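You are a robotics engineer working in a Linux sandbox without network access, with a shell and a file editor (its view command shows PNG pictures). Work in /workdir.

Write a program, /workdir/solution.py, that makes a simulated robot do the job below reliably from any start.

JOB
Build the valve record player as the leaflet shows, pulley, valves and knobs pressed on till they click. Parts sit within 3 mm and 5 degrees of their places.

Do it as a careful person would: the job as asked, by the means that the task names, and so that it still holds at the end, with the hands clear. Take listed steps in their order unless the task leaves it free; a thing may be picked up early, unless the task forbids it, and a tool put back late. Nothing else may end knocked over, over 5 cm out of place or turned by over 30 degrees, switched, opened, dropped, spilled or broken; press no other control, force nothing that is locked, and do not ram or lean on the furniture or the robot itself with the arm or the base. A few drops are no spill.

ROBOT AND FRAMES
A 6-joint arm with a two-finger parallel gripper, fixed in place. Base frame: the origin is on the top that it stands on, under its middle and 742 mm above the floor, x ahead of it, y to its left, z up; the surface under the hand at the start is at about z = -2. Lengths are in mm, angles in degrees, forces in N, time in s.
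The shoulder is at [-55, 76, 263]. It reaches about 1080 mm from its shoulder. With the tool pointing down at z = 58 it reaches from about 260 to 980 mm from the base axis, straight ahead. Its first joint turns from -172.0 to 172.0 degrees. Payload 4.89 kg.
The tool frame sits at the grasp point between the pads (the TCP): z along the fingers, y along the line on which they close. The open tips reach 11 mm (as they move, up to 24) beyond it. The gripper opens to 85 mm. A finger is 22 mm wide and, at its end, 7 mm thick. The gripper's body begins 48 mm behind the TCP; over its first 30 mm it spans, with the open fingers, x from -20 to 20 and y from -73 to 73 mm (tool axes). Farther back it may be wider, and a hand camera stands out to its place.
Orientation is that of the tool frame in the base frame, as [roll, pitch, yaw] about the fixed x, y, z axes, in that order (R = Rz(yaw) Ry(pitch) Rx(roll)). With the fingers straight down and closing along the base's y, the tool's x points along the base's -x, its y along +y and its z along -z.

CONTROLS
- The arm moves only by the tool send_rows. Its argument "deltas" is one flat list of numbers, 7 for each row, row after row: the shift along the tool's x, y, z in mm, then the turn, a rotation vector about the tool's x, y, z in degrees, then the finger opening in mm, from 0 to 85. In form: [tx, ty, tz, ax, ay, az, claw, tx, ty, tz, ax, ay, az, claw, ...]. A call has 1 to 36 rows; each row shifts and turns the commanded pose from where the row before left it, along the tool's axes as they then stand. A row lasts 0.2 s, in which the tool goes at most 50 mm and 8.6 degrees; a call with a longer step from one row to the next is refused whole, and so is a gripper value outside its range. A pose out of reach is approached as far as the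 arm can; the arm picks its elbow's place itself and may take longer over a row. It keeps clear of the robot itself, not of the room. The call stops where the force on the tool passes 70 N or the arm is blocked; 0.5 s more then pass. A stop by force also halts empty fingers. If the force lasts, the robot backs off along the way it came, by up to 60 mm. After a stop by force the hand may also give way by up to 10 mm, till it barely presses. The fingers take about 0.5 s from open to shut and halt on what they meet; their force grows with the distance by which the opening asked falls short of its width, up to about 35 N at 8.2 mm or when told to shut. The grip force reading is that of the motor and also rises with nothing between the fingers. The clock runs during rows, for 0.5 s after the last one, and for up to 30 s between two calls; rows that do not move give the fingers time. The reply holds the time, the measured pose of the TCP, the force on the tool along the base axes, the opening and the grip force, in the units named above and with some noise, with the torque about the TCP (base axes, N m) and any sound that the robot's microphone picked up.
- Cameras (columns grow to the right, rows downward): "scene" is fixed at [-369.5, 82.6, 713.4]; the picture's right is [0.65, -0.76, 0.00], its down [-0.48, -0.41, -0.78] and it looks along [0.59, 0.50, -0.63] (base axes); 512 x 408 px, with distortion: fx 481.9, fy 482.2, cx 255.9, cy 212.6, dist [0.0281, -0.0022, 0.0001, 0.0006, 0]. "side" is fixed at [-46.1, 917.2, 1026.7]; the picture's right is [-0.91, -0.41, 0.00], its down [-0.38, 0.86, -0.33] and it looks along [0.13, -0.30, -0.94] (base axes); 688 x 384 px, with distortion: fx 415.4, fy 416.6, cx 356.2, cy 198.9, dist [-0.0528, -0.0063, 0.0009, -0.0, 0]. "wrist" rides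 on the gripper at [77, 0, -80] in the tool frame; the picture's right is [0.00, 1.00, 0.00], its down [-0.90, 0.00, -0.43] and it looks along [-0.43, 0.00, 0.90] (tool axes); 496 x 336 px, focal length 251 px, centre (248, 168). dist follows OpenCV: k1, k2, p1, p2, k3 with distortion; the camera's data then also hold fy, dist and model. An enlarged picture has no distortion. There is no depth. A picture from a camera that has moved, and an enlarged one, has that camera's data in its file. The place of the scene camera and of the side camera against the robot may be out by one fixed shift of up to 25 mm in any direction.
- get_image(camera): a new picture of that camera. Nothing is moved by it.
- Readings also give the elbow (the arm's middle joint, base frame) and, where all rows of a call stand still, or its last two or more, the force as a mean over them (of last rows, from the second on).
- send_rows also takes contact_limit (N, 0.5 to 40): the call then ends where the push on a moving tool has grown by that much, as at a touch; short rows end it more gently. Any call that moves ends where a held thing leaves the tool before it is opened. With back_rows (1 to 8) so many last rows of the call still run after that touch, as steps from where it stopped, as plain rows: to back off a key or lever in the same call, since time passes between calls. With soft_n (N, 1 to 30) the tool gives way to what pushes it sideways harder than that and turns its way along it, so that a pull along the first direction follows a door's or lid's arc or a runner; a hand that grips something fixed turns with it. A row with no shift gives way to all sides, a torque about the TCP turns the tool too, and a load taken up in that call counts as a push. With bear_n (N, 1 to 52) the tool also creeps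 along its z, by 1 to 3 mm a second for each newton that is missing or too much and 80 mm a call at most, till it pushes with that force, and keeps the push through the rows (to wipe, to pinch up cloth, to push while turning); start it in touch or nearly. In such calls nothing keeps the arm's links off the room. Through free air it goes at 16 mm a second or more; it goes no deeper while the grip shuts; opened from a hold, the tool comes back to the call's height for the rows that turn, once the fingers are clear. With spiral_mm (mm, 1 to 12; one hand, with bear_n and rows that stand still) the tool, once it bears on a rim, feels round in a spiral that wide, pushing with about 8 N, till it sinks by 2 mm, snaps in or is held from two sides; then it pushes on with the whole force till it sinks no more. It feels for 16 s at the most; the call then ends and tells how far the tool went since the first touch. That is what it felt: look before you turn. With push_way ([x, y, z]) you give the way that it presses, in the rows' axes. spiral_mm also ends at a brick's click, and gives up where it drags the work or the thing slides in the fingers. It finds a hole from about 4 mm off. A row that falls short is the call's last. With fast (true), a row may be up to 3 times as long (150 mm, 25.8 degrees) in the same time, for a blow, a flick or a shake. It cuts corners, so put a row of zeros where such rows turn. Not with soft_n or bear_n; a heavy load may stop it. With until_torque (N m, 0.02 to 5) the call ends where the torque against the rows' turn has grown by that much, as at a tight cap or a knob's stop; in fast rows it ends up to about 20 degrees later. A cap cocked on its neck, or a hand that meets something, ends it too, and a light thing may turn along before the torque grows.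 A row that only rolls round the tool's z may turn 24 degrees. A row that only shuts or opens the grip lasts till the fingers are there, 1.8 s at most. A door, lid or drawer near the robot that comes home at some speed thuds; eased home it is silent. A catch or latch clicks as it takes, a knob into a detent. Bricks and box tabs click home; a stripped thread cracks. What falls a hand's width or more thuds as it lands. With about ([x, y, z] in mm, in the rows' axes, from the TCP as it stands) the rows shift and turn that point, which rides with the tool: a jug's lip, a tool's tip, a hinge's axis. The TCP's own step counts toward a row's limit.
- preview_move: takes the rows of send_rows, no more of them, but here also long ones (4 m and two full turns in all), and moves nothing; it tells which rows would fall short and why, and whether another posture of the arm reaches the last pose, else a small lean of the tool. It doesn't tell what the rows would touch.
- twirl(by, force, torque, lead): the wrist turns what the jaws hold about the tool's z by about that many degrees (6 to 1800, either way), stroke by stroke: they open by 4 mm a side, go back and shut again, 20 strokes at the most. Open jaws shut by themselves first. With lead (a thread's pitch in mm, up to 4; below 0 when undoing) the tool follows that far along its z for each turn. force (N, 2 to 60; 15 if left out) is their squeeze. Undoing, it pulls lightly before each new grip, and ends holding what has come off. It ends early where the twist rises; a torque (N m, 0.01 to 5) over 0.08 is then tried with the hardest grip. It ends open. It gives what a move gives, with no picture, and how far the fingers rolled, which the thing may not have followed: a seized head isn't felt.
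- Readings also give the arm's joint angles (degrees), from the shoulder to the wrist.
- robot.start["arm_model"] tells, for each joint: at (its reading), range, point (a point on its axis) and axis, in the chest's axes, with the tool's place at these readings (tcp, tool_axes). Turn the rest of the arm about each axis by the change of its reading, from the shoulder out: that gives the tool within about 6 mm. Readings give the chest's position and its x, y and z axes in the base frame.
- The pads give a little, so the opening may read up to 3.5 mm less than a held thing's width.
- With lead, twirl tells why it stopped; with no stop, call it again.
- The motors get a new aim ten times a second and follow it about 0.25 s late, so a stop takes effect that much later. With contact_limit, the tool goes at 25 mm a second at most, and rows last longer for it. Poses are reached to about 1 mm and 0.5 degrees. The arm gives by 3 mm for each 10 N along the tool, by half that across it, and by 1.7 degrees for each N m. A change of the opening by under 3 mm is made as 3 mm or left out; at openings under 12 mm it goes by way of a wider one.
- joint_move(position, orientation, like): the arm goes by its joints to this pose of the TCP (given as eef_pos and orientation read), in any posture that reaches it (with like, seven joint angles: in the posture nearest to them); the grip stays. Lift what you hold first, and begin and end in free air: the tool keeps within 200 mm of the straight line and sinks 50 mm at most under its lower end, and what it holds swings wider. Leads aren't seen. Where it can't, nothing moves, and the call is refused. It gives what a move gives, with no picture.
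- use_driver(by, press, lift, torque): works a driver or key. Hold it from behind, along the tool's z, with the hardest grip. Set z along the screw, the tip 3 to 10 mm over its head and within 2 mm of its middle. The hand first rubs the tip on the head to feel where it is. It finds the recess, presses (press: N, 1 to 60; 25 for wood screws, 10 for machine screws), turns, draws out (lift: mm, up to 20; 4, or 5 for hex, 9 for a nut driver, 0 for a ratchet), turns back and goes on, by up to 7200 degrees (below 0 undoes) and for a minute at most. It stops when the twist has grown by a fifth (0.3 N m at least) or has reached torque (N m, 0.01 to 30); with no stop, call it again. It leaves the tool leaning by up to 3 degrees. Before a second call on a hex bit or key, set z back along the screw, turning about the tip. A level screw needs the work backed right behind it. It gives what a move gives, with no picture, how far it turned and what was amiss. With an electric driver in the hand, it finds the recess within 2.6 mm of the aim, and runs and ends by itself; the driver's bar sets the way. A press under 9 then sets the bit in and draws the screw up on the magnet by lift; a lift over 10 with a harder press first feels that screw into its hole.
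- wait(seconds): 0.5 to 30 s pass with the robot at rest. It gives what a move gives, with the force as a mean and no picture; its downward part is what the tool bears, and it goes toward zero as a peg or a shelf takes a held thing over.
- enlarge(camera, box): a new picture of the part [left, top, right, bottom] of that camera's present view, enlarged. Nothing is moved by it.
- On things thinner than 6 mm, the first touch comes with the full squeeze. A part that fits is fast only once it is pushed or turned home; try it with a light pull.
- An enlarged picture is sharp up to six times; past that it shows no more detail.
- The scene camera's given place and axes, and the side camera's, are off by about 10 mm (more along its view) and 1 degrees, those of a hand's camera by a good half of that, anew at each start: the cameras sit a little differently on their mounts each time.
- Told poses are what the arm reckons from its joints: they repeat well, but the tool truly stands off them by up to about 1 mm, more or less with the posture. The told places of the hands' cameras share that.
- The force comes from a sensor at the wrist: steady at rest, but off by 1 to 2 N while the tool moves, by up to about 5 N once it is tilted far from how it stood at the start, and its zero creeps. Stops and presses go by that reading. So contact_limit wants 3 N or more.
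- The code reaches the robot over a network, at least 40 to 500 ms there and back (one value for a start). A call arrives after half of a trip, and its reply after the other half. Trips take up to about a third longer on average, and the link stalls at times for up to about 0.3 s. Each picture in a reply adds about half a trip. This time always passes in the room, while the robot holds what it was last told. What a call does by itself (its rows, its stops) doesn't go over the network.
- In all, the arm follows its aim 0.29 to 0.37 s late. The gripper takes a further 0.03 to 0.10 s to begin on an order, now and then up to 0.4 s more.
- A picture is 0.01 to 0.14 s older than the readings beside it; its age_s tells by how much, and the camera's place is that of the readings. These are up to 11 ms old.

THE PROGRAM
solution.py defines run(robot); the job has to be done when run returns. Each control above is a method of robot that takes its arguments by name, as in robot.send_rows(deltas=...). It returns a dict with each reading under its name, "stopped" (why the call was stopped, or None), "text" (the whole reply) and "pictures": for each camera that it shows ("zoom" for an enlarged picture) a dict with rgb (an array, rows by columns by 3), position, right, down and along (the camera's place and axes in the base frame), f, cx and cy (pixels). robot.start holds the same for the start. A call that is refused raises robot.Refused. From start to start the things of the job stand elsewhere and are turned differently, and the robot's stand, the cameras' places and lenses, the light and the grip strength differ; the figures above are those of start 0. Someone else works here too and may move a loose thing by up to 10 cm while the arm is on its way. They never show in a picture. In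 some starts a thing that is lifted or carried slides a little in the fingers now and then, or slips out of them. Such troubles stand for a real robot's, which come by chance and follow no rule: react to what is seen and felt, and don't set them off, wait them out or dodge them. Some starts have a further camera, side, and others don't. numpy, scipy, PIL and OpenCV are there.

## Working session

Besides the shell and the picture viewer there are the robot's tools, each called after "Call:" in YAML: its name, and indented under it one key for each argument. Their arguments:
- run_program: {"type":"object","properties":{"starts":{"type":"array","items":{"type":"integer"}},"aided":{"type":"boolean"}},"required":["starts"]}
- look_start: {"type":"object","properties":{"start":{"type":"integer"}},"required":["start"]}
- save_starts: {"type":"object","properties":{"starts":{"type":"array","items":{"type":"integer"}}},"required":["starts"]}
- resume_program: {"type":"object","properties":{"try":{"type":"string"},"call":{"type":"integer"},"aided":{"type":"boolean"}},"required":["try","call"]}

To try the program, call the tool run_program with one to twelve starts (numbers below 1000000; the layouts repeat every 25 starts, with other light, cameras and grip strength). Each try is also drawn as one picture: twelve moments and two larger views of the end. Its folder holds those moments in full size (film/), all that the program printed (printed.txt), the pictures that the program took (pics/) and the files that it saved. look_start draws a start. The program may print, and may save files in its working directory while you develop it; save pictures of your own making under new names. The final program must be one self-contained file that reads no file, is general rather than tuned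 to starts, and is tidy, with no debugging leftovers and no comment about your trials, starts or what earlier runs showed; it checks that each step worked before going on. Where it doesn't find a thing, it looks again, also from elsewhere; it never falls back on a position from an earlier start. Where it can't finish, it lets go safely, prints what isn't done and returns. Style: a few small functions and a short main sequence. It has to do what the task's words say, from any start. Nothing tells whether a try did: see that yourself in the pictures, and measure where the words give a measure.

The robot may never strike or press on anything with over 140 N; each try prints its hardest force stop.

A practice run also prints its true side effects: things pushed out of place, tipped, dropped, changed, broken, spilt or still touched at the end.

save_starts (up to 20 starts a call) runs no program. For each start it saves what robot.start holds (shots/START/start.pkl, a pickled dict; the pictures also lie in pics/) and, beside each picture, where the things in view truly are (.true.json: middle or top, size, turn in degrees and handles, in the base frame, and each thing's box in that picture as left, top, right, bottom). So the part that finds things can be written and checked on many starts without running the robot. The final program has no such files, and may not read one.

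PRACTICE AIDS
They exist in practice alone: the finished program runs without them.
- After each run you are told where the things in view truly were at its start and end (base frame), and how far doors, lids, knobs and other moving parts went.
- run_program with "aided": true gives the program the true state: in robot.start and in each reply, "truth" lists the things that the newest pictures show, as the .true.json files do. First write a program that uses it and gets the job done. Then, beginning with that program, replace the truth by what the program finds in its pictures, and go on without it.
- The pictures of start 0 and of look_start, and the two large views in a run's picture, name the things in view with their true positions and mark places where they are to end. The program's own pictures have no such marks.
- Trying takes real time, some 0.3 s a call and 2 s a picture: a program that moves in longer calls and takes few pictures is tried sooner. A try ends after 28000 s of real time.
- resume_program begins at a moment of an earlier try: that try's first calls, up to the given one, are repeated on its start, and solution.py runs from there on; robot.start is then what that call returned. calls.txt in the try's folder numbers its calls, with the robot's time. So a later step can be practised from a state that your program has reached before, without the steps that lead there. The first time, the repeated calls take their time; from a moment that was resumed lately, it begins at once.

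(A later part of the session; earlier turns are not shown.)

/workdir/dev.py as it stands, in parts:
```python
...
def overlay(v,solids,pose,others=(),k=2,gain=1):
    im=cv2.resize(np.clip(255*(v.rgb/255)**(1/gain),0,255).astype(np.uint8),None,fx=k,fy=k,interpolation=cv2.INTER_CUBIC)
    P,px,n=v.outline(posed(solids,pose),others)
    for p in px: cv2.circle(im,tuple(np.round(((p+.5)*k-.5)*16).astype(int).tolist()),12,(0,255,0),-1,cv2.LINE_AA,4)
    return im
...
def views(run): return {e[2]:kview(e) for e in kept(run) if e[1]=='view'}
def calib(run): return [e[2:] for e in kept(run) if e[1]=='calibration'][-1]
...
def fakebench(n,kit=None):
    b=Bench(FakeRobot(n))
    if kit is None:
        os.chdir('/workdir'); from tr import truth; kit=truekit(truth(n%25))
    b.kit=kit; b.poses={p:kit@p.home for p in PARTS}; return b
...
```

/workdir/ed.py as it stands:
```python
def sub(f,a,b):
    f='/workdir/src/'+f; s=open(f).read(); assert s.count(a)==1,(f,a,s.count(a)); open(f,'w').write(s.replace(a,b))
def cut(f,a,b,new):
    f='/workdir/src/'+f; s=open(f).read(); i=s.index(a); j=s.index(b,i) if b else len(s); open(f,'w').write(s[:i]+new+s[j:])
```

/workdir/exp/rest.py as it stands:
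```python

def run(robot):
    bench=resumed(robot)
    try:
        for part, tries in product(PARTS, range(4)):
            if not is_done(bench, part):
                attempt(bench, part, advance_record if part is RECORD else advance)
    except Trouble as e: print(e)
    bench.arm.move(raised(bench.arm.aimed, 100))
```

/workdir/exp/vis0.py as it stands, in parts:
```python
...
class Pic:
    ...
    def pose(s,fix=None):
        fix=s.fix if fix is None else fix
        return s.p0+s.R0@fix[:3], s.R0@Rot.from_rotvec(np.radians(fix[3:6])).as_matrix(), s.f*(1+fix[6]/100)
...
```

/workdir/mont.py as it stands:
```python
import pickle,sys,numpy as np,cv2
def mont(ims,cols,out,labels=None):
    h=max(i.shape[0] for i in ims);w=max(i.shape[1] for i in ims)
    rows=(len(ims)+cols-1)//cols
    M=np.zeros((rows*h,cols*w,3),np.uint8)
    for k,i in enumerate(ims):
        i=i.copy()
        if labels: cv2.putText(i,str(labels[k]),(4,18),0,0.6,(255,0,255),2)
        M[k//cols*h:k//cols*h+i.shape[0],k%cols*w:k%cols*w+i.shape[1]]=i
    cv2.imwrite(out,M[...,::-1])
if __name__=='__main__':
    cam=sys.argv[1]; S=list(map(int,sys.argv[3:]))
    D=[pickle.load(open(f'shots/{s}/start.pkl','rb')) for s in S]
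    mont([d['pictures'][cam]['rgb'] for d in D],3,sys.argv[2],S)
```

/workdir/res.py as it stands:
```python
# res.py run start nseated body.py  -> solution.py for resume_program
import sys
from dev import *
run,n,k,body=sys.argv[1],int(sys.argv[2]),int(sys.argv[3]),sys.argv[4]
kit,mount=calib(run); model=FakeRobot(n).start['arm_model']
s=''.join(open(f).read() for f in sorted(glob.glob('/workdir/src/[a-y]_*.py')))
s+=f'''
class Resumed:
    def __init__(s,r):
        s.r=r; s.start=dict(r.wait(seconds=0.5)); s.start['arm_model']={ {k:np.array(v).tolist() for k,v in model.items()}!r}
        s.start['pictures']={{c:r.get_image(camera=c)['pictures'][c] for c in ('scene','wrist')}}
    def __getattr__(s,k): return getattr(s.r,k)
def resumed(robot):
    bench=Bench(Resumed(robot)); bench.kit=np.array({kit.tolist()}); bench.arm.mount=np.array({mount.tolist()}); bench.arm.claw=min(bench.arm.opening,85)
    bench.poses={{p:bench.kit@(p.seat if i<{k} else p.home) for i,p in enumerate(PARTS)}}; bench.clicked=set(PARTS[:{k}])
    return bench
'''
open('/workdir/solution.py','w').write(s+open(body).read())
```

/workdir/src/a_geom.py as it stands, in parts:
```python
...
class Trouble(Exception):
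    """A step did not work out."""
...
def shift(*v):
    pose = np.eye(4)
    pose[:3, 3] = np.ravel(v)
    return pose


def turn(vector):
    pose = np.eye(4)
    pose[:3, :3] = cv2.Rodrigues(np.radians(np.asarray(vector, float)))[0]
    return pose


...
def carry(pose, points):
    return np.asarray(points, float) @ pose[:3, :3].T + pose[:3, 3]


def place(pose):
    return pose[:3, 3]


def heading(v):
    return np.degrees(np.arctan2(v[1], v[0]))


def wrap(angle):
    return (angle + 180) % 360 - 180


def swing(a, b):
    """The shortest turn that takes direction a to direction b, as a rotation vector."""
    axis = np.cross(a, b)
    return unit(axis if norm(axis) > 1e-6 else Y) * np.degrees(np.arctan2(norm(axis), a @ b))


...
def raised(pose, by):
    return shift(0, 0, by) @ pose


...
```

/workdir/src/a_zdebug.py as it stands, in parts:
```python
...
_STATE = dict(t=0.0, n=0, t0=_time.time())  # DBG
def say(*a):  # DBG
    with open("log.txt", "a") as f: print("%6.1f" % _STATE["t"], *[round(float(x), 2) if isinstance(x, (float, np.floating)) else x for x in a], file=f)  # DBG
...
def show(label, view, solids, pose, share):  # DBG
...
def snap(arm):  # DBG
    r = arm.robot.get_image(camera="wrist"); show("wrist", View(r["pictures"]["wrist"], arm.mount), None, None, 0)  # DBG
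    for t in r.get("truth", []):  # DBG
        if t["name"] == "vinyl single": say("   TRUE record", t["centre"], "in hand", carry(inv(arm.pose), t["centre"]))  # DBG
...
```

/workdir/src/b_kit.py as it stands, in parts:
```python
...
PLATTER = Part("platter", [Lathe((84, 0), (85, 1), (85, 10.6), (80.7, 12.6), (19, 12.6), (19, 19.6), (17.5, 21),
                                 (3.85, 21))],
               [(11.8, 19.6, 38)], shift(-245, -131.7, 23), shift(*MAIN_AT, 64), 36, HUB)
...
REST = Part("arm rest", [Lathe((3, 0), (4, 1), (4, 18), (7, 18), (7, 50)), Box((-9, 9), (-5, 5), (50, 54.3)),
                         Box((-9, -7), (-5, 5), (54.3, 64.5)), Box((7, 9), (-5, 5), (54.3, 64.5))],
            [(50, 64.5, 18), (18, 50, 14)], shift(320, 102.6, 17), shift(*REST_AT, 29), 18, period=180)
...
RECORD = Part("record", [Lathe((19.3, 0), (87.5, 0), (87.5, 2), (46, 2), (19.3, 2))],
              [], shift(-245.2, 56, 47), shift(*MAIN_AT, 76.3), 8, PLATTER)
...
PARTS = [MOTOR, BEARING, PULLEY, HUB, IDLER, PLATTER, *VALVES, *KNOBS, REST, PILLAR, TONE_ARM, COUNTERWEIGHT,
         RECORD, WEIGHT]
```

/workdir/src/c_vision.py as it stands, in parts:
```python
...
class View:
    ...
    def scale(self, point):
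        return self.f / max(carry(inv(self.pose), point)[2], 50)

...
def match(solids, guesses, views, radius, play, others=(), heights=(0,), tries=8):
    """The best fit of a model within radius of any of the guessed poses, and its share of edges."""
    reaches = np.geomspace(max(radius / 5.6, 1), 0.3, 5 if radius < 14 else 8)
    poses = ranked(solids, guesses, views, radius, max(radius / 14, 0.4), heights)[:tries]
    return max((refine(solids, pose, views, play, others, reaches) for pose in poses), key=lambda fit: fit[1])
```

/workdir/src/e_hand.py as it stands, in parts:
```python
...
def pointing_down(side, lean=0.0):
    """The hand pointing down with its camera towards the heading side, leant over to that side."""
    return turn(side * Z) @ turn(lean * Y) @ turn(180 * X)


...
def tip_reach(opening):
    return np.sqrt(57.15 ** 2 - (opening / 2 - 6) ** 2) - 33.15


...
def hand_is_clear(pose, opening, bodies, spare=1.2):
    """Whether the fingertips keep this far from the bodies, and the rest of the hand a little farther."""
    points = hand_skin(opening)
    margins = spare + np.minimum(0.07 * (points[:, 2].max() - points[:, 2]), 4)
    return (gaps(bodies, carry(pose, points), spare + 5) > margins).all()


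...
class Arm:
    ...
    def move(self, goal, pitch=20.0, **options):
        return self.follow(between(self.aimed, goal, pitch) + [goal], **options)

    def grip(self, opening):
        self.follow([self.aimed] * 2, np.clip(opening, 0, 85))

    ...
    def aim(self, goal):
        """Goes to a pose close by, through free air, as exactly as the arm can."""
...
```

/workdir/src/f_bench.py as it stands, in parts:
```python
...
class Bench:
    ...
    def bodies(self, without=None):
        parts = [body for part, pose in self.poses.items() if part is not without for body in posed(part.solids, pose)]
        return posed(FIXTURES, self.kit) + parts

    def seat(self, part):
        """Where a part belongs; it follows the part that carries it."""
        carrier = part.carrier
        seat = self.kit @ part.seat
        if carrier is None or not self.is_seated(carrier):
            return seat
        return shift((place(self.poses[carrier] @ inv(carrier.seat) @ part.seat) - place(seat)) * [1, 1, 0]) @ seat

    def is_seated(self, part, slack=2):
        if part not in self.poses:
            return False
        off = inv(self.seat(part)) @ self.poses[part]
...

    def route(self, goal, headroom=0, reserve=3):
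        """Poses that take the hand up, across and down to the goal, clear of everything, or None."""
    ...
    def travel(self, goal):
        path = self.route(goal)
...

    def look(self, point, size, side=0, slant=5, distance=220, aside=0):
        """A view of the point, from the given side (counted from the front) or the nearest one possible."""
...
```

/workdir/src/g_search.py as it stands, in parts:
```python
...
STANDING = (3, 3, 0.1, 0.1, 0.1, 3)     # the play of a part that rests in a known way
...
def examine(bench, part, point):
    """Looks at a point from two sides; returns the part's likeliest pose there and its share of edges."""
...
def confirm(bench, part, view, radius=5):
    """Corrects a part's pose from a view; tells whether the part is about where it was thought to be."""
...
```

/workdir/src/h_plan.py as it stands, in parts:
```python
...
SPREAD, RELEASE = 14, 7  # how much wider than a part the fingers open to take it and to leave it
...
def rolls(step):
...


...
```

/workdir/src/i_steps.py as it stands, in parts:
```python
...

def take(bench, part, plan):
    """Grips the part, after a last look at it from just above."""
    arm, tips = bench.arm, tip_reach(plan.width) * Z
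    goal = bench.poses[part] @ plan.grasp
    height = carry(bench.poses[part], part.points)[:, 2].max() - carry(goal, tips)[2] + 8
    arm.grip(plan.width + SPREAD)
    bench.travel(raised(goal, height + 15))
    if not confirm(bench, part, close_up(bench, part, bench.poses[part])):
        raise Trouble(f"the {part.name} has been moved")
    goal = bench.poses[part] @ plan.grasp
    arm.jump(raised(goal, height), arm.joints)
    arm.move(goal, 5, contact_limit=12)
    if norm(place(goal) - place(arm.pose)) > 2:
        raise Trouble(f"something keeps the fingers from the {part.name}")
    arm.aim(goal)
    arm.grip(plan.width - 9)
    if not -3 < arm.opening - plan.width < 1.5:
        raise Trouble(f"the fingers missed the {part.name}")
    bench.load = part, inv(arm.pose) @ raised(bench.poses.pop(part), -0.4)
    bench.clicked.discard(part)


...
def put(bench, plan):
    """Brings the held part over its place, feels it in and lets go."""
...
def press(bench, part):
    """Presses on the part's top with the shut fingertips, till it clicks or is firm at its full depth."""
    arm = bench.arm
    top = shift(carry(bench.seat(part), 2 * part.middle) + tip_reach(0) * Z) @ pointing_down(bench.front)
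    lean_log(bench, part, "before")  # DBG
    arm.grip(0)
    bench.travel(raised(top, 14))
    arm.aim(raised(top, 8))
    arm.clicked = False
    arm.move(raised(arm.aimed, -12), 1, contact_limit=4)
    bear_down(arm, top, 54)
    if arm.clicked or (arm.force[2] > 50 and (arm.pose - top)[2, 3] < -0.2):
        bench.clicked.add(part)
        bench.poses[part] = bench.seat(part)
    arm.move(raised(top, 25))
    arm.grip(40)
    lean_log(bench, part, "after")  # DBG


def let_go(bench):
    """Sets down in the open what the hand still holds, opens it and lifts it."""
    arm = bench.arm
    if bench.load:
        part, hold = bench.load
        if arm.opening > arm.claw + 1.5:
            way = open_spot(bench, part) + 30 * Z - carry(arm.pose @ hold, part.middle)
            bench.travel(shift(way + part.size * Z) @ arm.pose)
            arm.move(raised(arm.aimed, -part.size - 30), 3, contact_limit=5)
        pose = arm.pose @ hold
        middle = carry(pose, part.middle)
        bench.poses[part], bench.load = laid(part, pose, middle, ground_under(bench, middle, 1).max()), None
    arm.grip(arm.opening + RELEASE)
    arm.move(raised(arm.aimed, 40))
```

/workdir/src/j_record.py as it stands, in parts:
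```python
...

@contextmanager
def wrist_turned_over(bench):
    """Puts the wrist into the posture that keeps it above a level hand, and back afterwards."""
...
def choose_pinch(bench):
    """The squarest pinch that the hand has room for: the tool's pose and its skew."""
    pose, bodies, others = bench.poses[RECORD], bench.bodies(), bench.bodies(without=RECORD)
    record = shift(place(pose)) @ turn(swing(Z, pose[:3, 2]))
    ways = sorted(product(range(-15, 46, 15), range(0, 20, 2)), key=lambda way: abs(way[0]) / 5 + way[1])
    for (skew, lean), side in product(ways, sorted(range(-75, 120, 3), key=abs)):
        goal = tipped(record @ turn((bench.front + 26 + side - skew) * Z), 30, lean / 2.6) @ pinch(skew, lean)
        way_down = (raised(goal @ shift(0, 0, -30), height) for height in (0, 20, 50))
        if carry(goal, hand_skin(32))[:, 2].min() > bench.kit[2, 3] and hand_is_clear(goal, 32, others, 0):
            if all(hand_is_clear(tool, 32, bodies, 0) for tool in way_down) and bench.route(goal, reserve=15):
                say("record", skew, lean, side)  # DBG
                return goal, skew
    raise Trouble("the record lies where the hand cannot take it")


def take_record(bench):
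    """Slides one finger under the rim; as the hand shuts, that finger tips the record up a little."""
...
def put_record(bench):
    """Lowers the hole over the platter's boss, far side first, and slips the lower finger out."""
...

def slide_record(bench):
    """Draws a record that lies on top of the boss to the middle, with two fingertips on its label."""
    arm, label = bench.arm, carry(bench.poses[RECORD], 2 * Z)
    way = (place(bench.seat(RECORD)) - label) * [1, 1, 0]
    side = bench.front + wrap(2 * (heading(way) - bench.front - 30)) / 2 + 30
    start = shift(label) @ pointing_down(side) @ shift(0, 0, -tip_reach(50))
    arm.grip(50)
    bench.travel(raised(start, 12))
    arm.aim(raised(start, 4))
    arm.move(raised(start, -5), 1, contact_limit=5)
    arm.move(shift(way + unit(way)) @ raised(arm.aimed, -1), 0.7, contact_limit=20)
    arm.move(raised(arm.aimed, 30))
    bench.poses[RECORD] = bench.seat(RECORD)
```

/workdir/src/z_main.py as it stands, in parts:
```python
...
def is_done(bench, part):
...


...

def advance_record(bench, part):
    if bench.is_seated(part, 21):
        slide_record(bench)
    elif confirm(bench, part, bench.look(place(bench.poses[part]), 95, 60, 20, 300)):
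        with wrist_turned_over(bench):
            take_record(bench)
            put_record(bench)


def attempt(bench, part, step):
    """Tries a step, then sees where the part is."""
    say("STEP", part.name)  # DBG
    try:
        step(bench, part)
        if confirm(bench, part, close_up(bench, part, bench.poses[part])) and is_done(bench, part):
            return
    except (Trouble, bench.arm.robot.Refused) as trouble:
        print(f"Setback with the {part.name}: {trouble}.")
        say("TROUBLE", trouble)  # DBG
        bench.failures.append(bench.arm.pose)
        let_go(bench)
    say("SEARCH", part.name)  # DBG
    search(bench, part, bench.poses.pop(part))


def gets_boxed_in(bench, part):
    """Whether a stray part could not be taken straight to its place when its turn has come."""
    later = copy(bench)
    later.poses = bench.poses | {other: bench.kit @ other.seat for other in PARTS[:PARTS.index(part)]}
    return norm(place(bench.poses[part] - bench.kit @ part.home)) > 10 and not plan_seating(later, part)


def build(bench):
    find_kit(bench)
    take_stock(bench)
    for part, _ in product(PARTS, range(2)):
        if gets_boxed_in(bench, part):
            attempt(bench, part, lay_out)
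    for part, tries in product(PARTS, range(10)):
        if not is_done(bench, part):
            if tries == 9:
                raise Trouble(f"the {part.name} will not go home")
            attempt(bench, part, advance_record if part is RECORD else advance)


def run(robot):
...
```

View /workdir/v/a.png

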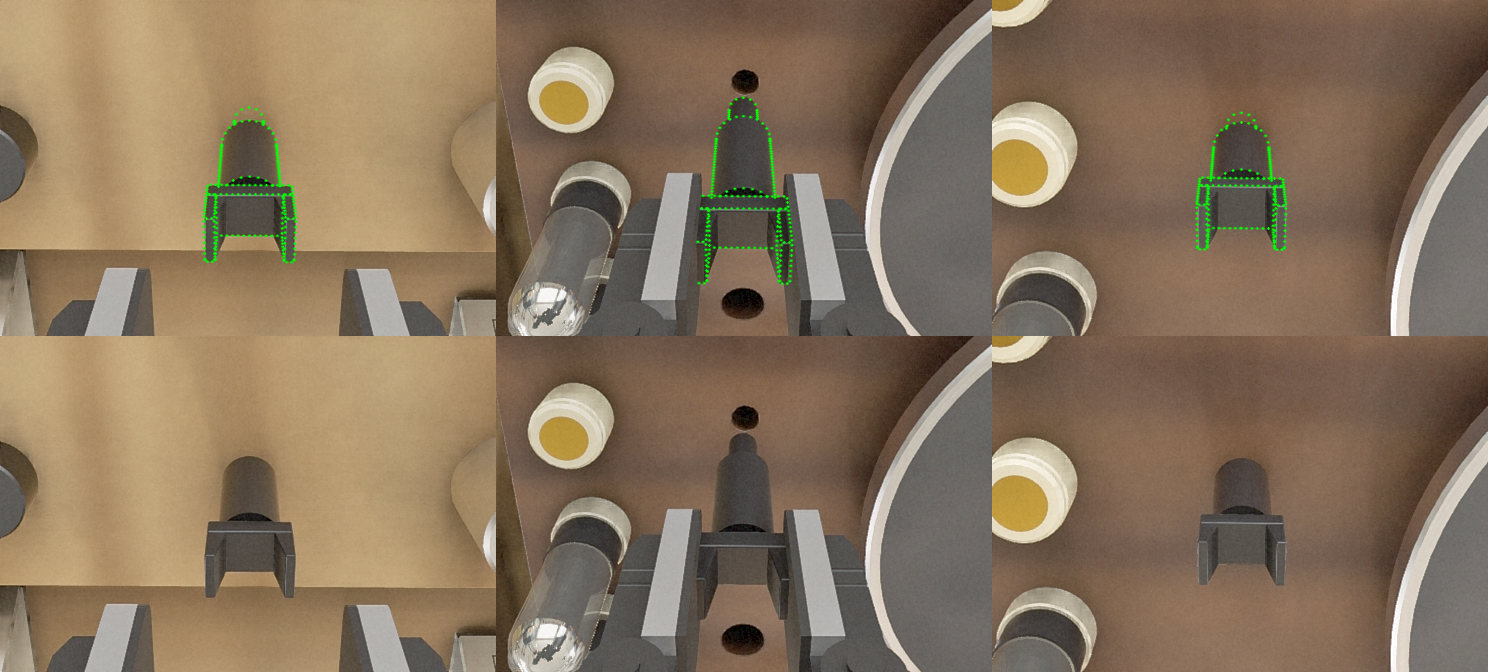

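```bash
cd /workdir; awk '/STEP tone arm/{f=1} /STEP counter/{f=0} f' runs/027_start29/log.txt | cut -c1-150;  python - <<'EOF'
from dev import *
V=views('027_start29'); kit,_=calib('027_start29')
for n in V:
    if n>66:
        p,s=match(REST.solids,[kit@REST.seat@turn(a*Z) for a in (-6,-3,0,3,6)],[V[n]],2,(3,3,.1,.1,.1,9))
        print(n,V[n].label,round(wrap(heading((inv(kit)@p)[:3,0])),1),round(float(s),2), round(V[n].scale(place(p)),1))
ns=[n for n in V if 'tone arm' in V[n].label]
cv2.imwrite('v/a.png',np.hstack([(255*(V[n].rgb/255)**(1/1.6)).astype(np.uint8) for n in ns])[...,::-1])
EOF
ls runs/027_start29/pics | tail -5
```

```text
 689.5 STEP tone arm
 689.5 plan tone arm cost 7.1 w 24 tip [0.  0.  1.5] short 0 (0, 90) (0, 0) depth 17 tilt 0
 691.4     . [298.  544.5 151. ] [1.11 0.01 0.11] 38.3 0.0 
 694.8     . [ 53.9 670.8  84.9] [1.2 0.1 0.9] 38.3 0.0 
 694.8   view 71 tone arm 0.64 real 1701
 694.8    off [ -20.07 -168.09   19.  ] [ 0.23 -0.79 -0.  ] true (-0.1 1.0 0.2) tilt 0
 696.0     . [ 53.8 670.9  70.1] [ 1.2 -0.2  0.4] 38.3 0.0 
 698.1     . [ 53.9 670.7  44.7] [ 0.9 -0.2  1. ] 38.3 0.1 
 699.0     . [ 53.9 670.8  44.9] [ 1.  -0.1  0.9] 38.3 0.0 
 699.0       aim [-0.25 -0.09 -0.41]
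 700.3     . [ 53.9 670.9  44.5] [ 0.94 -0.16  1.97] 23.9 31.1 
 705.1     . [298.7 544.4 138. ] [ 1.25 -0.16  0.21] 23.9 31.2 
 705.1    in hand [-0.51 -0.73 -0.  ] [ 0.    0.   -0.42] 0.74 true (-0.3 -1.6 0.0) tilt 0
 705.1   view 72 held tone arm 0.74 real 1714
 706.3     . [297.9 545.1 122. ] [ 1.5 -0.2  0.5] 23.9 31.3 
 706.3       aim [ 0.18 -0.05 -0.1 ]
 708.2     . [298.1 544.8 114.7] [ 1.3 -0.2  0.7] 23.9 31.3 
 708.2    entered 5.2 [ 1.3 -0.2  0.7] spiral 0
 710.1     . [298.1 545.  102.5] [ 0.9 -0.3  1.1] 23.9 31.1 
 710.1    left [ 0.02 -0.05 -0.4 ] [ 0.9 -0.3  1.1]
 711.2     . [298.1 545.  102.6] [ 0.9 -0.2  1.2] 23.9 31.3 
 712.5     . [298.1 545.  102.5] [ 1.04 -0.22  1.04] 30.8 0.1 
 713.8     . [297.9 544.8 131.4] [1.4 0.  0.1] 30.8 0.1 
 713.8   view 73 tone arm 0.74 real 1729
 713.8    off [121.56  66.08  77.  ] [-0.38 -1.77 -0.  ] true (-0.4 2.2 0.2) tilt 0
67 arm rest -0.2 0.6 3.7
68 arm pillar -6.0 0.0 5.4
69 held arm pillar -6.0 0.0 3.1
70 arm pillar -6.0 0.0 4.0
71 tone arm -6.0 0.0 2.8
72 held tone arm -1.3 0.38 1.6
73 tone arm 1.8 0.51 1.6
74 counterweight -6.0 0.0 12.5
75 held counterweight -6.0 0.0 7.2
76 counterweight -6.0 0.0 9.0
77 record -6.0 0.0 4.5
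78 wrist -6.0 0.0 1.7
79 record 3.0 0.45 1.7
80 record weight -6.0 0.0 4.4
81 held record weight -6.0 0.0 3.1
82 record weight -6.0 0.0 3.9
981_zoom.png
990_zoom.json
990_zoom.png
996_zoom.json
996_zoom.png
```

View /workdir/v/a.png

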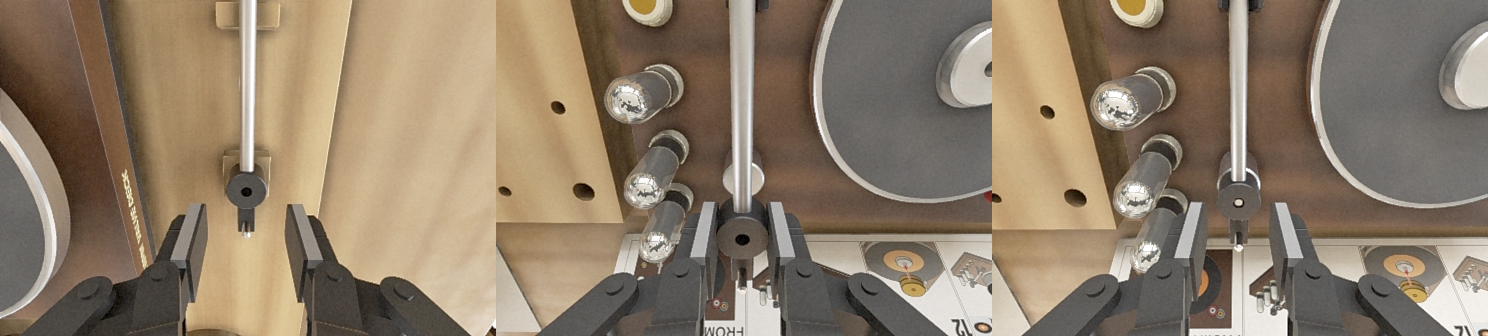

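```bash
cd /workdir; awk '$2>=688 && $2<692' runs/027_start29/calls.txt | head -4; cat src/z_main.py exp/rest.py > exp/b2.py; cat exp/b2.py > exp/b3.py; cat >> exp/b3.py <<'EOF'
_lr=log_reply
def log_reply(arm, reply):
    _lr(arm, reply)
    T=arm.robot.get_image(camera="scene").get("truth", [])
    say("WATCH", [(t["name"][:4], t["yaw"], t["tilt"], t["centre"]) for t in T if t["name"] in ("arm rest","tone arm")])
EOF
python res.py 027_start29 29 13 exp/b3.py
```

```text
997 689.5 s send_rows
998 689.6 s enlarge
999 690.0 s preview_move
1000 690.1 s preview_move
```

Call:
resume_program:
  try: "027_start29"
  call: 998
  aided: true

```text
start 29: the program ran to its end; ended at 826 s after 167 calls; force stops 0; side effects: none; picture: runs/028_start29/film.png
truly, at the start (base frame, mm): main bearing middle [24.0, 473.0, 22.0], turned 36.0 degrees; spindle hub middle [142.0, 271.0, 45.0], turned -86.0 degrees; drive motor middle [67.0, 331.0, 60.0], turned -86.0 degrees; vinyl single middle [263.0, 910.0, 48.0], turned -86.0 degrees; idler wheel middle [133.0, 400.0, 41.0], turned -86.0 degrees; arm pillar middle [342.0, 415.0, 49.0], turned -86.0 degrees; platter middle [75.0, 898.0, 34.0], turned -86.0 degrees; record weight middle [211.0, 275.0, 45.0], turned -86.0 degrees; tone arm middle [58.0, 611.0, 29.0], turned 4.0 degrees; arm rest middle [347.0, 350.0, 50.0], turned -86.0 degrees; counterweight middle [351.0, 285.0, 42.0], turned -86.0 degrees; motor pulley middle [72.0, 266.0, 41.0], turned -86.0 degrees; radio valve middle [272.0, 410.0, 58.0], turned -86.0 degrees; radio valve middle [277.0, 345.0, 58.0], turned -86.0 degrees; radio valve middle [281.0, 280.0, 58.0], turned -86.0 degrees; control knob middle [203.0, 405.0, 43.0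], turned -86.0 degrees
truly, at the end (base frame, mm): main bearing middle [223.0, 662.0, 40.0], turned 22.0 degrees; spindle hub middle [223.0, 662.0, 65.0], turned -86.0 degrees; drive motor middle [303.0, 756.0, 48.0], turned -56.0 degrees; vinyl single middle [223.0, 662.0, 77.0], turned -79.0 degrees; idler wheel middle [296.0, 732.0, 67.0], turned -41.0 degrees; arm pillar middle [299.0, 545.0, 61.0], turned -26.0 degrees; platter middle [223.0, 662.0, 74.0], turned -86.0 degrees; record weight middle [223.0, 662.0, 88.0], turned -87.0 degrees; tone arm middle [238.0, 541.0, 87.0], turned -86.0 degrees; arm rest middle [204.0, 539.0, 61.0], turned -86.0 degrees; counterweight middle [330.0, 547.0, 90.0], turned -86.0 degrees; motor pulley middle [303.0, 756.0, 67.0], turned -101.0 degrees; radio valve middle [333.0, 496.0, 80.0], turned -86.0 degrees; radio valve middle [292.0, 493.0, 81.0], turned -86.0 degrees; radio valve middle [249.0, 490.0, 80.0], turned -86.0 degrees; control knob middle [205.0, 487.0, 58.0], turned -86.0 degrees
```

```bash
cd /workdir; grep "WATCH\|STEP" runs/028_start29/log.txt | uniq -f1 | cut -c1-130; awk '/STEP counter/{f=1} f' runs/027_start29/log.txt | cut -c1-110 | head -52
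```

```text
 690.6 WATCH [('tone', 4.0, 0, [58.0, 611.0, 29.0]), ('arm ', -86.0, 0, [204.0, 539.0, 62.0])]
 690.6 STEP tone arm
 692.6 WATCH [('tone', 4.0, 0, [58.0, 611.0, 29.0]), ('arm ', -86.0, 0, [204.0, 539.0, 62.0])]
 706.7 WATCH [('tone', -85.0, 0, [238.0, 540.0, 122.0]), ('arm ', -86.0, 0, [204.0, 539.0, 62.0])]
 708.0 WATCH [('tone', -86.0, 0, [238.0, 541.0, 106.0]), ('arm ', -86.0, 0, [204.0, 539.0, 62.0])]
 711.2 WATCH [('tone', -86.0, 0, [238.0, 541.0, 98.0]), ('arm ', -86.0, 0, [204.0, 539.0, 62.0])]
 713.2 WATCH [('tone', -86.0, 0, [238.0, 541.0, 87.0]), ('arm ', -86.0, 0, [204.0, 539.0, 62.0])]
 714.4 WATCH [('tone', -86.0, 0, [239.0, 541.0, 87.0]), ('arm ', -86.0, 0, [204.0, 539.0, 62.0])]
 715.8 WATCH [('tone', -86.0, 0, [238.0, 541.0, 87.0]), ('arm ', -86.0, 0, [204.0, 539.0, 62.0])]
 717.2 STEP counterweight
 719.4 WATCH [('tone', -86.0, 0, [238.0, 541.0, 87.0]), ('arm ', -86.0, 0, [204.0, 539.0, 62.0])]
 740.2 WATCH [('tone', -86.0, 0, [239.0, 541.0, 87.0]), ('arm ', -86.0, 0, [204.0, 539.0, 62.0])]
 742.7 WATCH [('tone', -86.0, 0, [238.0, 541.0, 87.0]), ('arm ', -86.0, 0, [204.0, 539.0, 61.0])]
 744.1 STEP record
 748.0 WATCH [('tone', -86.0, 0, [238.0, 541.0, 87.0]), ('arm ', -86.0, 0, [204.0, 539.0, 61.0])]
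 797.7 STEP record weight
 800.2 WATCH [('tone', -86.0, 0, [238.0, 541.0, 87.0]), ('arm ', -86.0, 0, [204.0, 539.0, 61.0])]
 713.8 STEP counterweight
 713.8 plan counterweight cost 5.5 w 22.0 tip [0.  0.  1.5] short 0 (0, 0) (0, 0) depth 13.5 tilt 0
 715.9     . [297.9 544.8 131.4] [ 1.36 -0.11  0.17] 36.0 0.0 
 719.3     . [350.8 284.5  95.7] [ 1.3 -0.1  0.9] 36.0 0.0 
 719.3   view 74 counterweight 0.87 real 1734
 719.3    off [384.23 103.    35.  ] [-0.46  0.49 -0.  ] true (0.2 0.1 0.2) tilt 0
 720.5     . [351.1 284.9  80.4] [0.9 0.2 1.1] 36.0 0.0 
 722.2     . [351.1 284.8  61.1] [ 0.9 -0.6  1.4] 36.0 0.1 
 723.1     . [351.1 284.8  61.2] [ 1.2 -0.3  1.1] 36.0 0.1 
 724.2     . [351.1 284.8  60.1] [ 1.3 -0.2  1.3] 36.0 0.0 
 725.3     . [351.1 284.8  60.1] [ 1.3 -0.1  1.3] 36.0 0.0 
 726.4     . [350.7 286.   61. ] [ 1.3 -0.5  0.5] 36.0 0.1 
 726.4       aim [ 0.15 -0.79 -0.41]
 727.7     . [350.7 286.   61. ] [ 1.2 -0.3  0.8] 22.0 30.3 
 732.1     . [328.2 547.8 140.3] [ 0.6 -0.1  0.2] 22.0 30.5 
 732.1    in hand [-0.57  0.72  0.01] [ 0.   -0.01  0.  ] 0.87 true (-0.7 1.0 -0.3) tilt 0
 732.1   view 75 held counterweight 0.87 real 1748
 733.2     . [327.9 546.9 124.7] [ 1.1 -0.2  0.5] 22.0 30.6 
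 734.3     . [328.  547.  124.8] [ 1.  -0.1  0.7] 22.0 30.8 
 735.4     . [326.8 547.2 124.5] [ 1.2 -0.2  0.9] 22.0 30.5 
 736.5     . [327.9 547.  124.4] [ 1.2 -0.2  0.5] 22.0 31.0 
 736.5       aim [-0.3   0.23  0.11]
 738.4     . [328.6 547.6 119.6] [ 3.5 -0.6  4.7] 22.0 30.1 
 738.4    entered 2.91 [ 3.5 -0.6  4.7] spiral 0
 740.0     . [328.1 547.7 109. ] [ 2.8 -0.3  2.4] 22.0 30.6 
 740.0    left [ 0.5   0.47 -0.01] [ 2.8 -0.3  2.4]
 741.0     . [328.1 547.7 109.1] [1.9 0.3 1.6] 22.0 29.9 
 742.4     . [328.1 547.7 109. ] [1.4  0.11 1.2 ] 28.8 0.0 
 743.7     . [328.2 547.8 132. ] [ 1.4 -0.3  0.1] 28.8 0.1 
 743.7   view 76 counterweight 0.88 real 1771
 743.7    off [121.02  98.51  82.6 ] [-0.3   0.73 -0.  ] true (-0.5 0.0 0.6) tilt 0
 743.7 STEP record
 747.4     . [253.8 894.4 258.7] [ 0.86 -0.08  0.94] 28.8 0.1 
 747.4   view 77 record 0.94 real 1774
 747.4    off [-245.32   55.45   47.  ] [-0.12 -0.55 -0.  ] true (0.3 1.2 -0.3) tilt 0
 751.2     . [131.3 535.  330.3] [ 1.12 -0.25  0.35] 28.8 0.0 
 752.8     . [-27.4 520.6 355. ] [ 1.5 -0.2 -0.4] 28.8 0.1 
 754.4     . [-108.4  554.7  451.6] [ 1.7  0.5 -0.9] 28.8 0.1 
 756.2     . [-76.5 635.  523.6] [ 1.4  0.9 -0.6] 28.8 0.0 
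 757.8     . [ 40.5 690.4 508.7] [ 0.6  1.1 -0.7] 28.8 0.0 
 759.4     . [176.9 647.1 432.1] [0.3 1.3 0.5] 28.8 0.0 
 760.5     . [176.9 647.1 432.1] [0.39 1.23 0.42] 32.0 0.0 
 760.5 record 0 12 3
 765.6     . [156.9 842.3  84.4] [ 0.1 -0.2  1. ] 32.0 0.2 
 766.5     . [157.  842.3  69.1] [0.3 0.3 0.7] 32.0 0.1 
 767.7     . [157.  842.3  69.1] [0.2 0.2 0.7] 32.0 0.0 
 768.8     . [155.9 842.5  69. ] [0.3 0.1 0.9] 32.0 0.0 
 769.9     . [155.9 842.5  69.1] [0.3 0.  0.9] 32.0 0.0 
 769.9       aim [ 0.7  -0.04  0.03]
 772.0     . [180.9 858.3  60.1] [-0.3 -0.1  1. ] 32.0 0.1 
 773.3     . [180.6 858.4  61.2] [ 0.01 -0.46  2.79] 4.0 33.7 
 773.3   record put 0 35.0
```

```bash
cd /workdir; cat > t.py <<'EOF'
from ed import *
sub('j_record.py','def slide_record(','''def choose_spread(bench):
    """The tool's pose with the fingertips in the record's hole, or None if there is no room for them."""
    for depth, side in product((3, 1.5, 0), (0, 45, 90, -45, 135)):
        goal = face_up(bench.poses[RECORD]) @ pointing_down(bench.front + side) @ shift(0, 0, depth - tip_reach(18))
        if hand_is_clear(goal, 18, bench.bodies(without=RECORD), -1.5) and bench.route(goal, reserve=12):
            return goal
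    return None


def carry_record_by_hole(bench, goal):
    """Spreads the fingertips in the hole of a fallen record, and sets them down on the platter's boss."""
    arm = bench.arm
    arm.grip(0)
    bench.travel(goal @ shift(0, 0, -20))
    arm.aim(goal @ shift(0, 0, -10))
    arm.move(arm.aimed @ shift(0, 0, 10.5), 1, contact_limit=4)
    arm.grip(28)
    if arm.opening > 24:
        raise Trouble("the fingers missed the record's hole")
    bench.load = RECORD, inv(arm.pose) @ face_up(bench.poses.pop(RECORD))
    boss = shift(carry(bench.poses[PLATTER], (21 + tip_reach(18)) * Z)) @ pointing_down(bench.front)
    snap(arm)  # DBG
    bench.travel(raised(boss, 25))
    snap(arm)  # DBG
    arm.aim(raised(boss, 5))
    arm.move(raised(arm.aimed, -4.5), 1, contact_limit=4)
    arm.grip(13)
    bench.poses[RECORD], bench.load = bench.seat(RECORD), None
    arm.move(raised(arm.aimed, 100))
    arm.grip(85)


def slide_record(''')
sub('j_record.py','''@contextmanager''','''def face_up(pose):
    return shift(place(pose)) @ turn(swing(Z, pose[:3, 2]))


@contextmanager''')
sub('j_record.py','''    pose, bodies, others = bench.poses[RECORD], bench.bodies(), bench.bodies(without=RECORD)
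    record = shift(place(pose)) @ turn(swing(Z, pose[:3, 2]))
''','''    record, bodies, others = face_up(bench.poses[RECORD]), bench.bodies(), bench.bodies(without=RECORD)
''')
cut('z_main.py','def advance_record','def attempt','''def advance_record(bench, part):
    if bench.is_seated(part, 21):
        slide_record(bench)
    elif not confirm(bench, part, bench.look(place(bench.poses[part]), 95, 60, 20, 300)):
        raise Trouble("the record has been moved")
    elif (goal := choose_spread(bench)) is not None:
        carry_record_by_hole(bench, goal)
    else:
        with wrist_turned_over(bench):
            take_record(bench)
            put_record(bench)


def square_rest(bench):
    """The tone arm may drag its rest round; shutting the fingers on the rest's cheeks turns it back."""
    arm, seat = bench.arm, bench.seat(REST)
    cheeks = seat @ shift(0, 0, 53 + tip_reach(18)) @ pointing_down(-90)
    for _ in range(4):
        view = bench.look(carry(seat, 55 * Z), 22, 0, 10, 200)
        bench.poses[REST] = match(REST.solids, seat @ rolls(3), [view], 2, STANDING, bench.bodies(without=REST))[0]
        show("rest", view, REST.solids, bench.poses[REST], 0); say("REST yaw", heading((inv(seat) @ bench.poses[REST])[:3, 0]), "true", [wrap(t["yaw"] - heading(seat[:3, 0])) for t in _STATE["truth"] if t["name"] == "arm rest"])  # DBG
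        if bench.is_seated(REST):
            return
        arm.grip(30)
        bench.travel(raised(cheeks, 20))
        arm.aim(cheeks)
        for opening in 15, 26:
            arm.grip(opening)
    raise Trouble("the arm rest is askew")


''')
sub('z_main.py','''            attempt(bench, part, advance_record if part is RECORD else advance)
''','''            attempt(bench, part, advance_record if part is RECORD else advance)
    square_rest(bench)
''')
sub('z_main.py','''        take(bench, part, plan)
        put(bench, plan)
    if is_on''','''        take(bench, part, plan)
        if part is PLATTER:  # it is heavy, so it goes between the record and the tone arm, not over them
            bench.travel(shift(carry(bench.kit, (-150, -110, 100)) - place(plan.target)) @ plan.target @ plan.grasp)
        put(bench, plan)
    if is_on''')
sub('i_steps.py','''    arm = bench.arm
    if bench.load:
        part, hold = bench.load
        if arm.opening > arm.claw + 1.5:''','''    arm = bench.arm
    squeeze = arm.opening - arm.claw
    if bench.load:
        part, hold = bench.load
        if abs(squeeze) > 1.5:''')
sub('i_steps.py','arm.grip(arm.opening + RELEASE)','arm.grip(arm.opening + (RELEASE if squeeze > -4 else -RELEASE))')
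EOF
python t.py; cat src/z_main.py > exp/b3.py; cat >> exp/b3.py <<'EOF'

def run(robot):
    bench=resumed(robot); arm=bench.arm
    bench.poses[RECORD]=examine(bench,RECORD,carry(bench.kit,(-243,-1,40)))[0]
    for tries in range(4):
        if not is_done(bench, RECORD): attempt(bench, RECORD, advance_record)
    seat=bench.seat(REST)
    for a in (4,-12):
        cheeks = seat @ shift(0, 0, 53 + tip_reach(18)) @ pointing_down(-90+a)
        arm.grip(30); bench.travel(raised(cheeks, 20)); arm.aim(cheeks); arm.grip(15); arm.grip(26)
        square_rest(bench)
EOF
python res.py 027_start39 39 15 exp/b3.py
```

```text
(no output)
```

Call:
resume_program:
  try: "027_start39"
  call: 682
  aided: true

```text
start 39: the program ran to its end; ended at 1157 s after 154 calls; force stops 0; side effects: none; picture: runs/029_start39/film.png
truly, at the start (base frame, mm): main bearing middle [23.0, 387.0, 13.0], turned -177.0 degrees; spindle hub middle [156.0, 307.0, 45.0], turned -86.0 degrees; drive motor middle [82.0, 367.0, 60.0], turned -86.0 degrees; vinyl single middle [277.0, 947.0, 48.0], turned -86.0 degrees; idler wheel middle [147.0, 437.0, 41.0], turned -86.0 degrees; arm pillar middle [357.0, 451.0, 49.0], turned -86.0 degrees; platter middle [90.0, 934.0, 34.0], turned -86.0 degrees; record weight middle [226.0, 312.0, 45.0], turned -86.0 degrees; tone arm middle [73.0, 648.0, 29.0], turned 4.0 degrees; arm rest middle [361.0, 386.0, 50.0], turned -86.0 degrees; counterweight middle [366.0, 322.0, 42.0], turned -86.0 degrees; motor pulley middle [86.0, 303.0, 41.0], turned -86.0 degrees; radio valve middle [287.0, 447.0, 58.0], turned -86.0 degrees; radio valve middle [291.0, 382.0, 58.0], turned -86.0 degrees; radio valve middle [296.0, 317.0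, 58.0], turned -86.0 degrees; control knob middle [217.0, 442.0, 43.0], turned -86.0 degrees
truly, at the end (base frame, mm): main bearing middle [238.0, 700.0, 40.0], turned 171.0 degrees; spindle hub middle [238.0, 700.0, 65.0], turned -85.0 degrees; drive motor middle [318.0, 793.0, 48.0], turned -50.0 degrees; vinyl single middle [220.0, 941.0, 41.0], turned -72.0 degrees; idler wheel middle [311.0, 770.0, 67.0], turned -41.0 degrees; arm pillar middle [313.0, 582.0, 61.0], turned -26.0 degrees; platter middle [238.0, 700.0, 74.0], turned -151.0 degrees; record weight middle [226.0, 312.0, 45.0], turned -86.0 degrees; tone arm middle [252.0, 577.0, 87.0], turned -85.0 degrees; arm rest middle [218.0, 575.0, 61.0], turned -85.0 degrees; counterweight middle [344.0, 585.0, 90.0], turned -86.0 degrees; motor pulley middle [318.0, 793.0, 67.0], turned -56.0 degrees; radio valve middle [348.0, 532.0, 80.0], turned -86.0 degrees; radio valve middle [306.0, 530.0, 80.0], turned -86.0 degrees; radio valve middle [264.0, 526.0, 80.0], turned -86.0 degrees; control knob middle [220.0, 523.0, 58.0], turned -86.0 degrees
Setback with the record: the record lies where the hand cannot take it.
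Setback with the record: the record lies where the hand cannot take it.
Setback with the record: the record lies where the hand cannot take it.
Setback with the record: the record lies where the hand cannot take it.
```

```bash
cd /workdir; grep "REST\|exam.*true" runs/029_start39/log.txt | cut -c1-130; python - <<'EOF'
from dev import *
V=views('029_start39'); kit,_=calib('027_start39'); b=fakebench(39,kit); b.poses={p:kit@p.seat for p in PARTS[:15]}; b.poses[RECORD]=V[3].fit
print(carry(kit,[(-243,-1,40),(-245,-131,40)]), face_up(V[3].fit)[:3,2])
for side in range(0,360,45):
    goal = face_up(b.poses[RECORD]) @ pointing_down(b.front + side) @ shift(0, 0, 3 - tip_reach(18))
    g2=shift(place(V[3].fit))@pointing_down(b.front + side) @ shift(0, 0, 3 - tip_reach(18))
    print(side,hand_is_clear(goal,18,b.bodies(without=RECORD),-1.5), b.route(goal,reserve=12) is not None, b.route(g2,reserve=12) is not None)
EOF
```

```text
 841.0 examined [-243.28   -1.16   39.9 ] 21.45 1.46 0.68 true (0.8 -0.1 0.4) tilt 22
 903.8 examined [-243.12   -1.18   41.08] 22.29 0.92 0.68 true (0.6 -0.1 -0.7) tilt 22
 967.0 examined [-243.09   -1.11   40.22] 21.66 1.16 0.67 true (0.6 -0.2 0.1) tilt 22
1028.2 examined [-243.32   -1.11   39.7 ] 21.31 -0.17 0.64 true (0.8 -0.2 0.6) tilt 22
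1089.2 examined [-243.21   -1.28   40.56] 21.93 -0.87 0.66 true (0.7 -0.0 -0.2) tilt 22
1120.8 REST yaw 2.95 true [np.float64(2.1684509854592022)]
1132.0 REST yaw -101.39 true [np.float64(2.1684509854592022)]
1145.9 REST yaw 60.16 true [np.float64(2.1684509854592022)]
1157.2 REST yaw -179.29 true [np.float64(1.1684509854592022)]
[[220.25 941.52  40.66]
 [ 90.41 934.83  40.66]] [-0.36 -0.04  0.93]
0 True False False
45 True False False
90 True False False
135 True False False
180 True False False
225 True False False
270 True False False
315 True False False
```

```bash
cd /workdir; grep "plan platter" runs/027*/log.txt | cut -c10-140 | head -14; python - <<'EOF'
from dev import *
V=views('029_start39'); kit,_=calib('027_start39'); b=fakebench(39,kit); b.poses={p:kit@p.seat for p in PARTS[:15]}
ns=[n for n in V if V[n].label=='rest']; ims=[]
for n in ns:
    out=[]
    for a in range(-12,13,4):
        p,s=match(REST.solids[1:],[kit@REST.seat@turn(a*Z)],[V[n]],2,STANDING,b.bodies(without=REST)); out.append((s,a,p))
    print([(a,round(float(wrap(heading((inv(kit)@p)[:3,0]))),1),round(float(s),2)) for s,a,p in out])
    ims.append(overlay(V[n],REST.solids[1:],max(out)[2],b.bodies(without=REST),k=1,gain=1.6))
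cv2.imwrite('v/a.png',np.hstack([ims[0],(255*(V[ns[0]].rgb/255)**(1/1.6)).astype(np.uint8),ims[3]])[...,::-1])
EOF
```

```text
start29/log.txt: 417.3 plan platter cost 9.5 w 38 tip [ 0.   0.  13.3] short 0 (0, 0) (0, 0) depth 36 tilt 0
start31/log.txt: 698.3 plan platter cost 15.4 w 38 tip [-4.24  4.24 15.21] short 0 (10, 45) (10, 0) depth 36 tilt 0
start32/log.txt: 359.4 plan platter cost 11.9 w 38 tip [-0.78  2.9  14.26] short 0 (5, 15) (5, 0) depth 36 tilt 0
start35/log.txt: 378.9 plan platter cost 18.4 w 38 tip [-5.8   1.55 16.15] short 0 (15, 75) (15, 0) depth 36 tilt 0
start36/log.txt: 355.5 plan platter cost 12.4 w 38 tip [-2.12  2.12 14.26] short 0 (5, 45) (5, 0) depth 36 tilt 0
start38/log.txt: 481.7 plan platter cost 9.5 w 38 tip [ 0.   0.  13.3] short 0 (0, 0) (0, 0) depth 36 tilt 0
start39/log.txt: 340.3 plan platter cost 12.9 w 38 tip [-2.9   0.78 14.26] short 0 (5, 75) (5, 0) depth 36 tilt 0
start39/log.txt: 426.2 plan platter cost 12.9 w 38 tip [-2.6  -1.5  14.26] short 0 (7, 46) (5, 0) depth 36 tilt 0
start40/log.txt: 654.5 plan platter cost 9.5 w 38 tip [ 0.   0.  13.3] short 0 (0, 0) (0, 0) depth 36 tilt 0
start41/log.txt: 614.0 plan platter cost 12.4 w 38 tip [-2.12  2.12 14.26] short 0 (5, 45) (5, 0) depth 36 tilt 0
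start41/log.txt: 836.2 plan platter cost 12.0 w 38 tip [ 0.   0.  13.3] short 0 (13, 11) (0, 0) depth 36 tilt 0
start41/log.txt: 891.6 plan platter cost 12.1 w 38 tip [ 0.   0.  13.3] short 0 (14, 11) (0, 0) depth 36 tilt 0
start42/log.txt: 659.1 plan platter cost 12.6 w 38 tip [-2.6   1.5  14.26] short 0 (5, 60) (5, 0) depth 36 tilt 0
start44/log.txt: 407.8 plan platter cost 9.5 w 38 tip [ 0.   0.  13.3] short 0 (0, 0) (0, 0) depth 36 tilt 0
[(-12, -11.7, 0.37), (-8, -7.9, 0.34), (-4, -3.4, 0.44), (0, 0.1, 0.47), (4, 3.4, 0.54), (8, 8.2, 0.48), (12, 11.5, 0.39)]
[(-12, -12.7, 0.36), (-8, -7.5, 0.28), (-4, -3.4, 0.47), (0, 0.3, 0.52), (4, 4.1, 0.49), (8, 8.1, 0.48), (12, 12.7, 0.33)]
[(-12, -12.4, 0.3), (-8, -7.5, 0.34), (-4, -4.0, 0.48), (0, 0.6, 0.51), (4, 3.6, 0.53), (8, 8.0, 0.5), (12, 12.7, 0.36)]
[(-12, -11.9, 0.27), (-8, -7.4, 0.31), (-4, -3.9, 0.47), (0, 0.1, 0.55), (4, 3.5, 0.46), (8, 7.6, 0.45), (12, 12.5, 0.37)]
```

View /workdir/v/a.png

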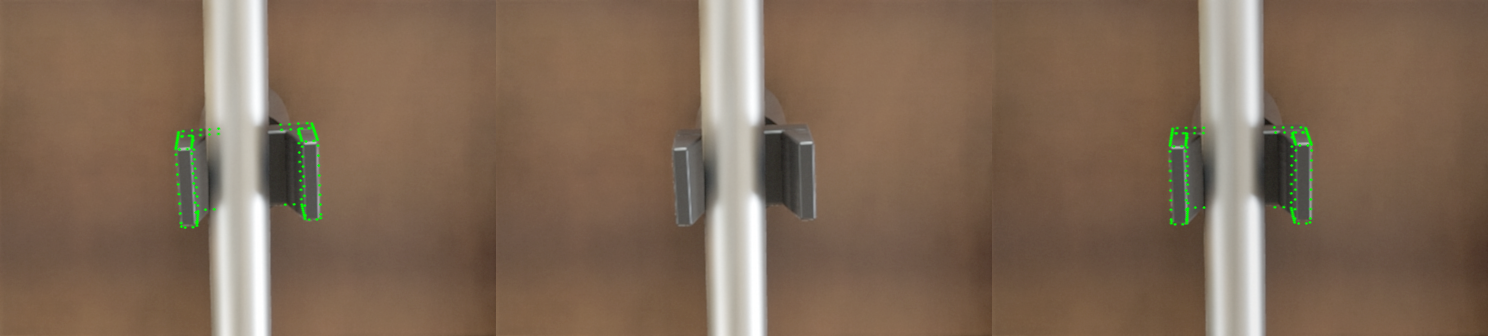

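```bash
cd /workdir; awk '$1>1100 && $1<1146' runs/029_start39/log.txt | cut -c1-110; python - <<'EOF'
from dev import *
V=views('029_start39'); kit,_=calib('027_start39'); b=fakebench(39,kit); b.poses={p:kit@p.seat for p in PARTS[:15]}
ns=[n for n in V if V[n].label=='rest']; ims=[]
for n in ns:
    out=[]
    for a in range(-12,13,4):
        p,s=match(REST.solids[1:],[kit@REST.seat@turn(a*Z)],[V[n]],2,(3,3,.1,.1,.1,40),b.bodies(without=REST)); out.append((s,a,p))
    print([(a,round(float(wrap(heading((inv(kit)@p)[:3,0]))),1),round(float(s),2)) for s,a,p in out])
EOF
```

```text
1106.9     . [216.4 910.8 238.9] [ 0.55 -0.55 -0.59] 29.9 0.1 
1111.0     . [217.7 576.  126.9] [-0.01 -0.61 -0.36] 29.9 0.1 
1112.0     . [217.9 576.6 106.8] [ 0.3 -0.2 -0.2] 29.9 0.0 
1113.2     . [217.8 576.5 106.7] [ 0.4 -0.1  0. ] 29.9 0.1 
1114.4     . [218.4 575.6 106.8] [ 0.6 -0.1  0.1] 29.9 0.0 
1115.5     . [218.4 575.6 106.7] [ 0.4 -0.1  0.2] 29.9 0.1 
1115.5       aim [-0.42  0.35 -0.12]
1117.1     . [217.9 575.4 107. ] [ 0.69 -0.96  1.96] 18.0 16.9 
1118.5     . [218.1 575.5 106. ] [ 0.17 -0.4   0.44] 26.5 0.1 
1120.8     . [253.8 578.8 198. ] [-0.18 -0.4  -0.22] 26.5 0.0 
1120.8   view 15 rest 0 real 1369
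1120.8 REST yaw 2.95 true [np.float64(2.1684509854592022)]
1123.7     . [253.8 578.8 197.9] [-0.2  -0.16 -0.61] 30.3 0.1 
1126.0     . [217.9 575.7 127. ] [ 0.08  0.09 -0.4 ] 30.3 0.1 
1127.0     . [218.2 576.  107.2] [ 0.6  0.1 -0.1] 30.3 0.0 
1127.0       aim [-0.22 -0.05 -0.62]
1128.3     . [218.2 576.  107.2] [0.56 0.01 0.43] 20.1 17.4 
1129.7     . [218.2 576.  107.1] [0.51 0.11 0.09] 25.5 0.0 
1132.0     . [253.7 578.2 198.5] [-0.13 -0.29  0.01] 25.5 0.1 
1132.0   view 16 rest 0 real 1383
1132.0 REST yaw -101.39 true [np.float64(2.1684509854592022)]
1135.0     . [253.6 578.2 198.4] [-0.22  0.05 -0.35] 29.6 0.0 
1137.3     . [218.3 575.6 126.3] [ 0.33  0.15 -0.36] 29.6 0.0 
1138.3     . [218.7 576.2 107. ] [ 0.  -0.3 -0.4] 29.6 0.1 
1139.5     . [217.5 575.3 106.8] [ 0.1  0.1 -0.3] 29.6 0.1 
1140.6     . [218.3 576.  106.1] [ 0.1 -0.1 -0.1] 29.6 0.0 
1140.6       aim [-0.32 -0.05  0.48]
1142.2     . [218.2 576.1 106.4] [-0.02 -0.2   0.08] 18.4 17.5 
1143.6     . [218.2 576.1 106.4] [ 0.07 -0.27 -0.11] 26.5 0.1 
1145.9     . [253.5 578.3 198.1] [ 0.05 -0.15 -0.51] 26.5 0.1 
1145.9   view 17 rest 0 real 1398
1145.9 REST yaw 60.16 true [np.float64(2.1684509854592022)]
[(-12, -11.3, 0.38), (-8, -11.1, 0.37), (-4, 0.1, 0.54), (0, 2.3, 0.55), (4, 2.9, 0.56), (8, 8.1, 0.47), (12, 11.2, 0.39)]
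[(-12, -14.6, 0.36), (-8, -0.5, 0.38), (-4, -0.5, 0.51), (0, 0.9, 0.53), (4, 4.2, 0.49), (8, 7.7, 0.47), (12, 15.0, 0.37)]
[(-12, -14.0, 0.32), (-8, -3.5, 0.35), (-4, -1.3, 0.5), (0, 1.9, 0.53), (4, 1.8, 0.53), (8, 6.9, 0.52), (12, 14.1, 0.4)]
[(-12, -10.3, 0.27), (-8, -0.9, 0.38), (-4, -2.1, 0.5), (0, 0.1, 0.55), (4, 1.3, 0.55), (8, 6.5, 0.48), (12, 12.7, 0.37)]
```

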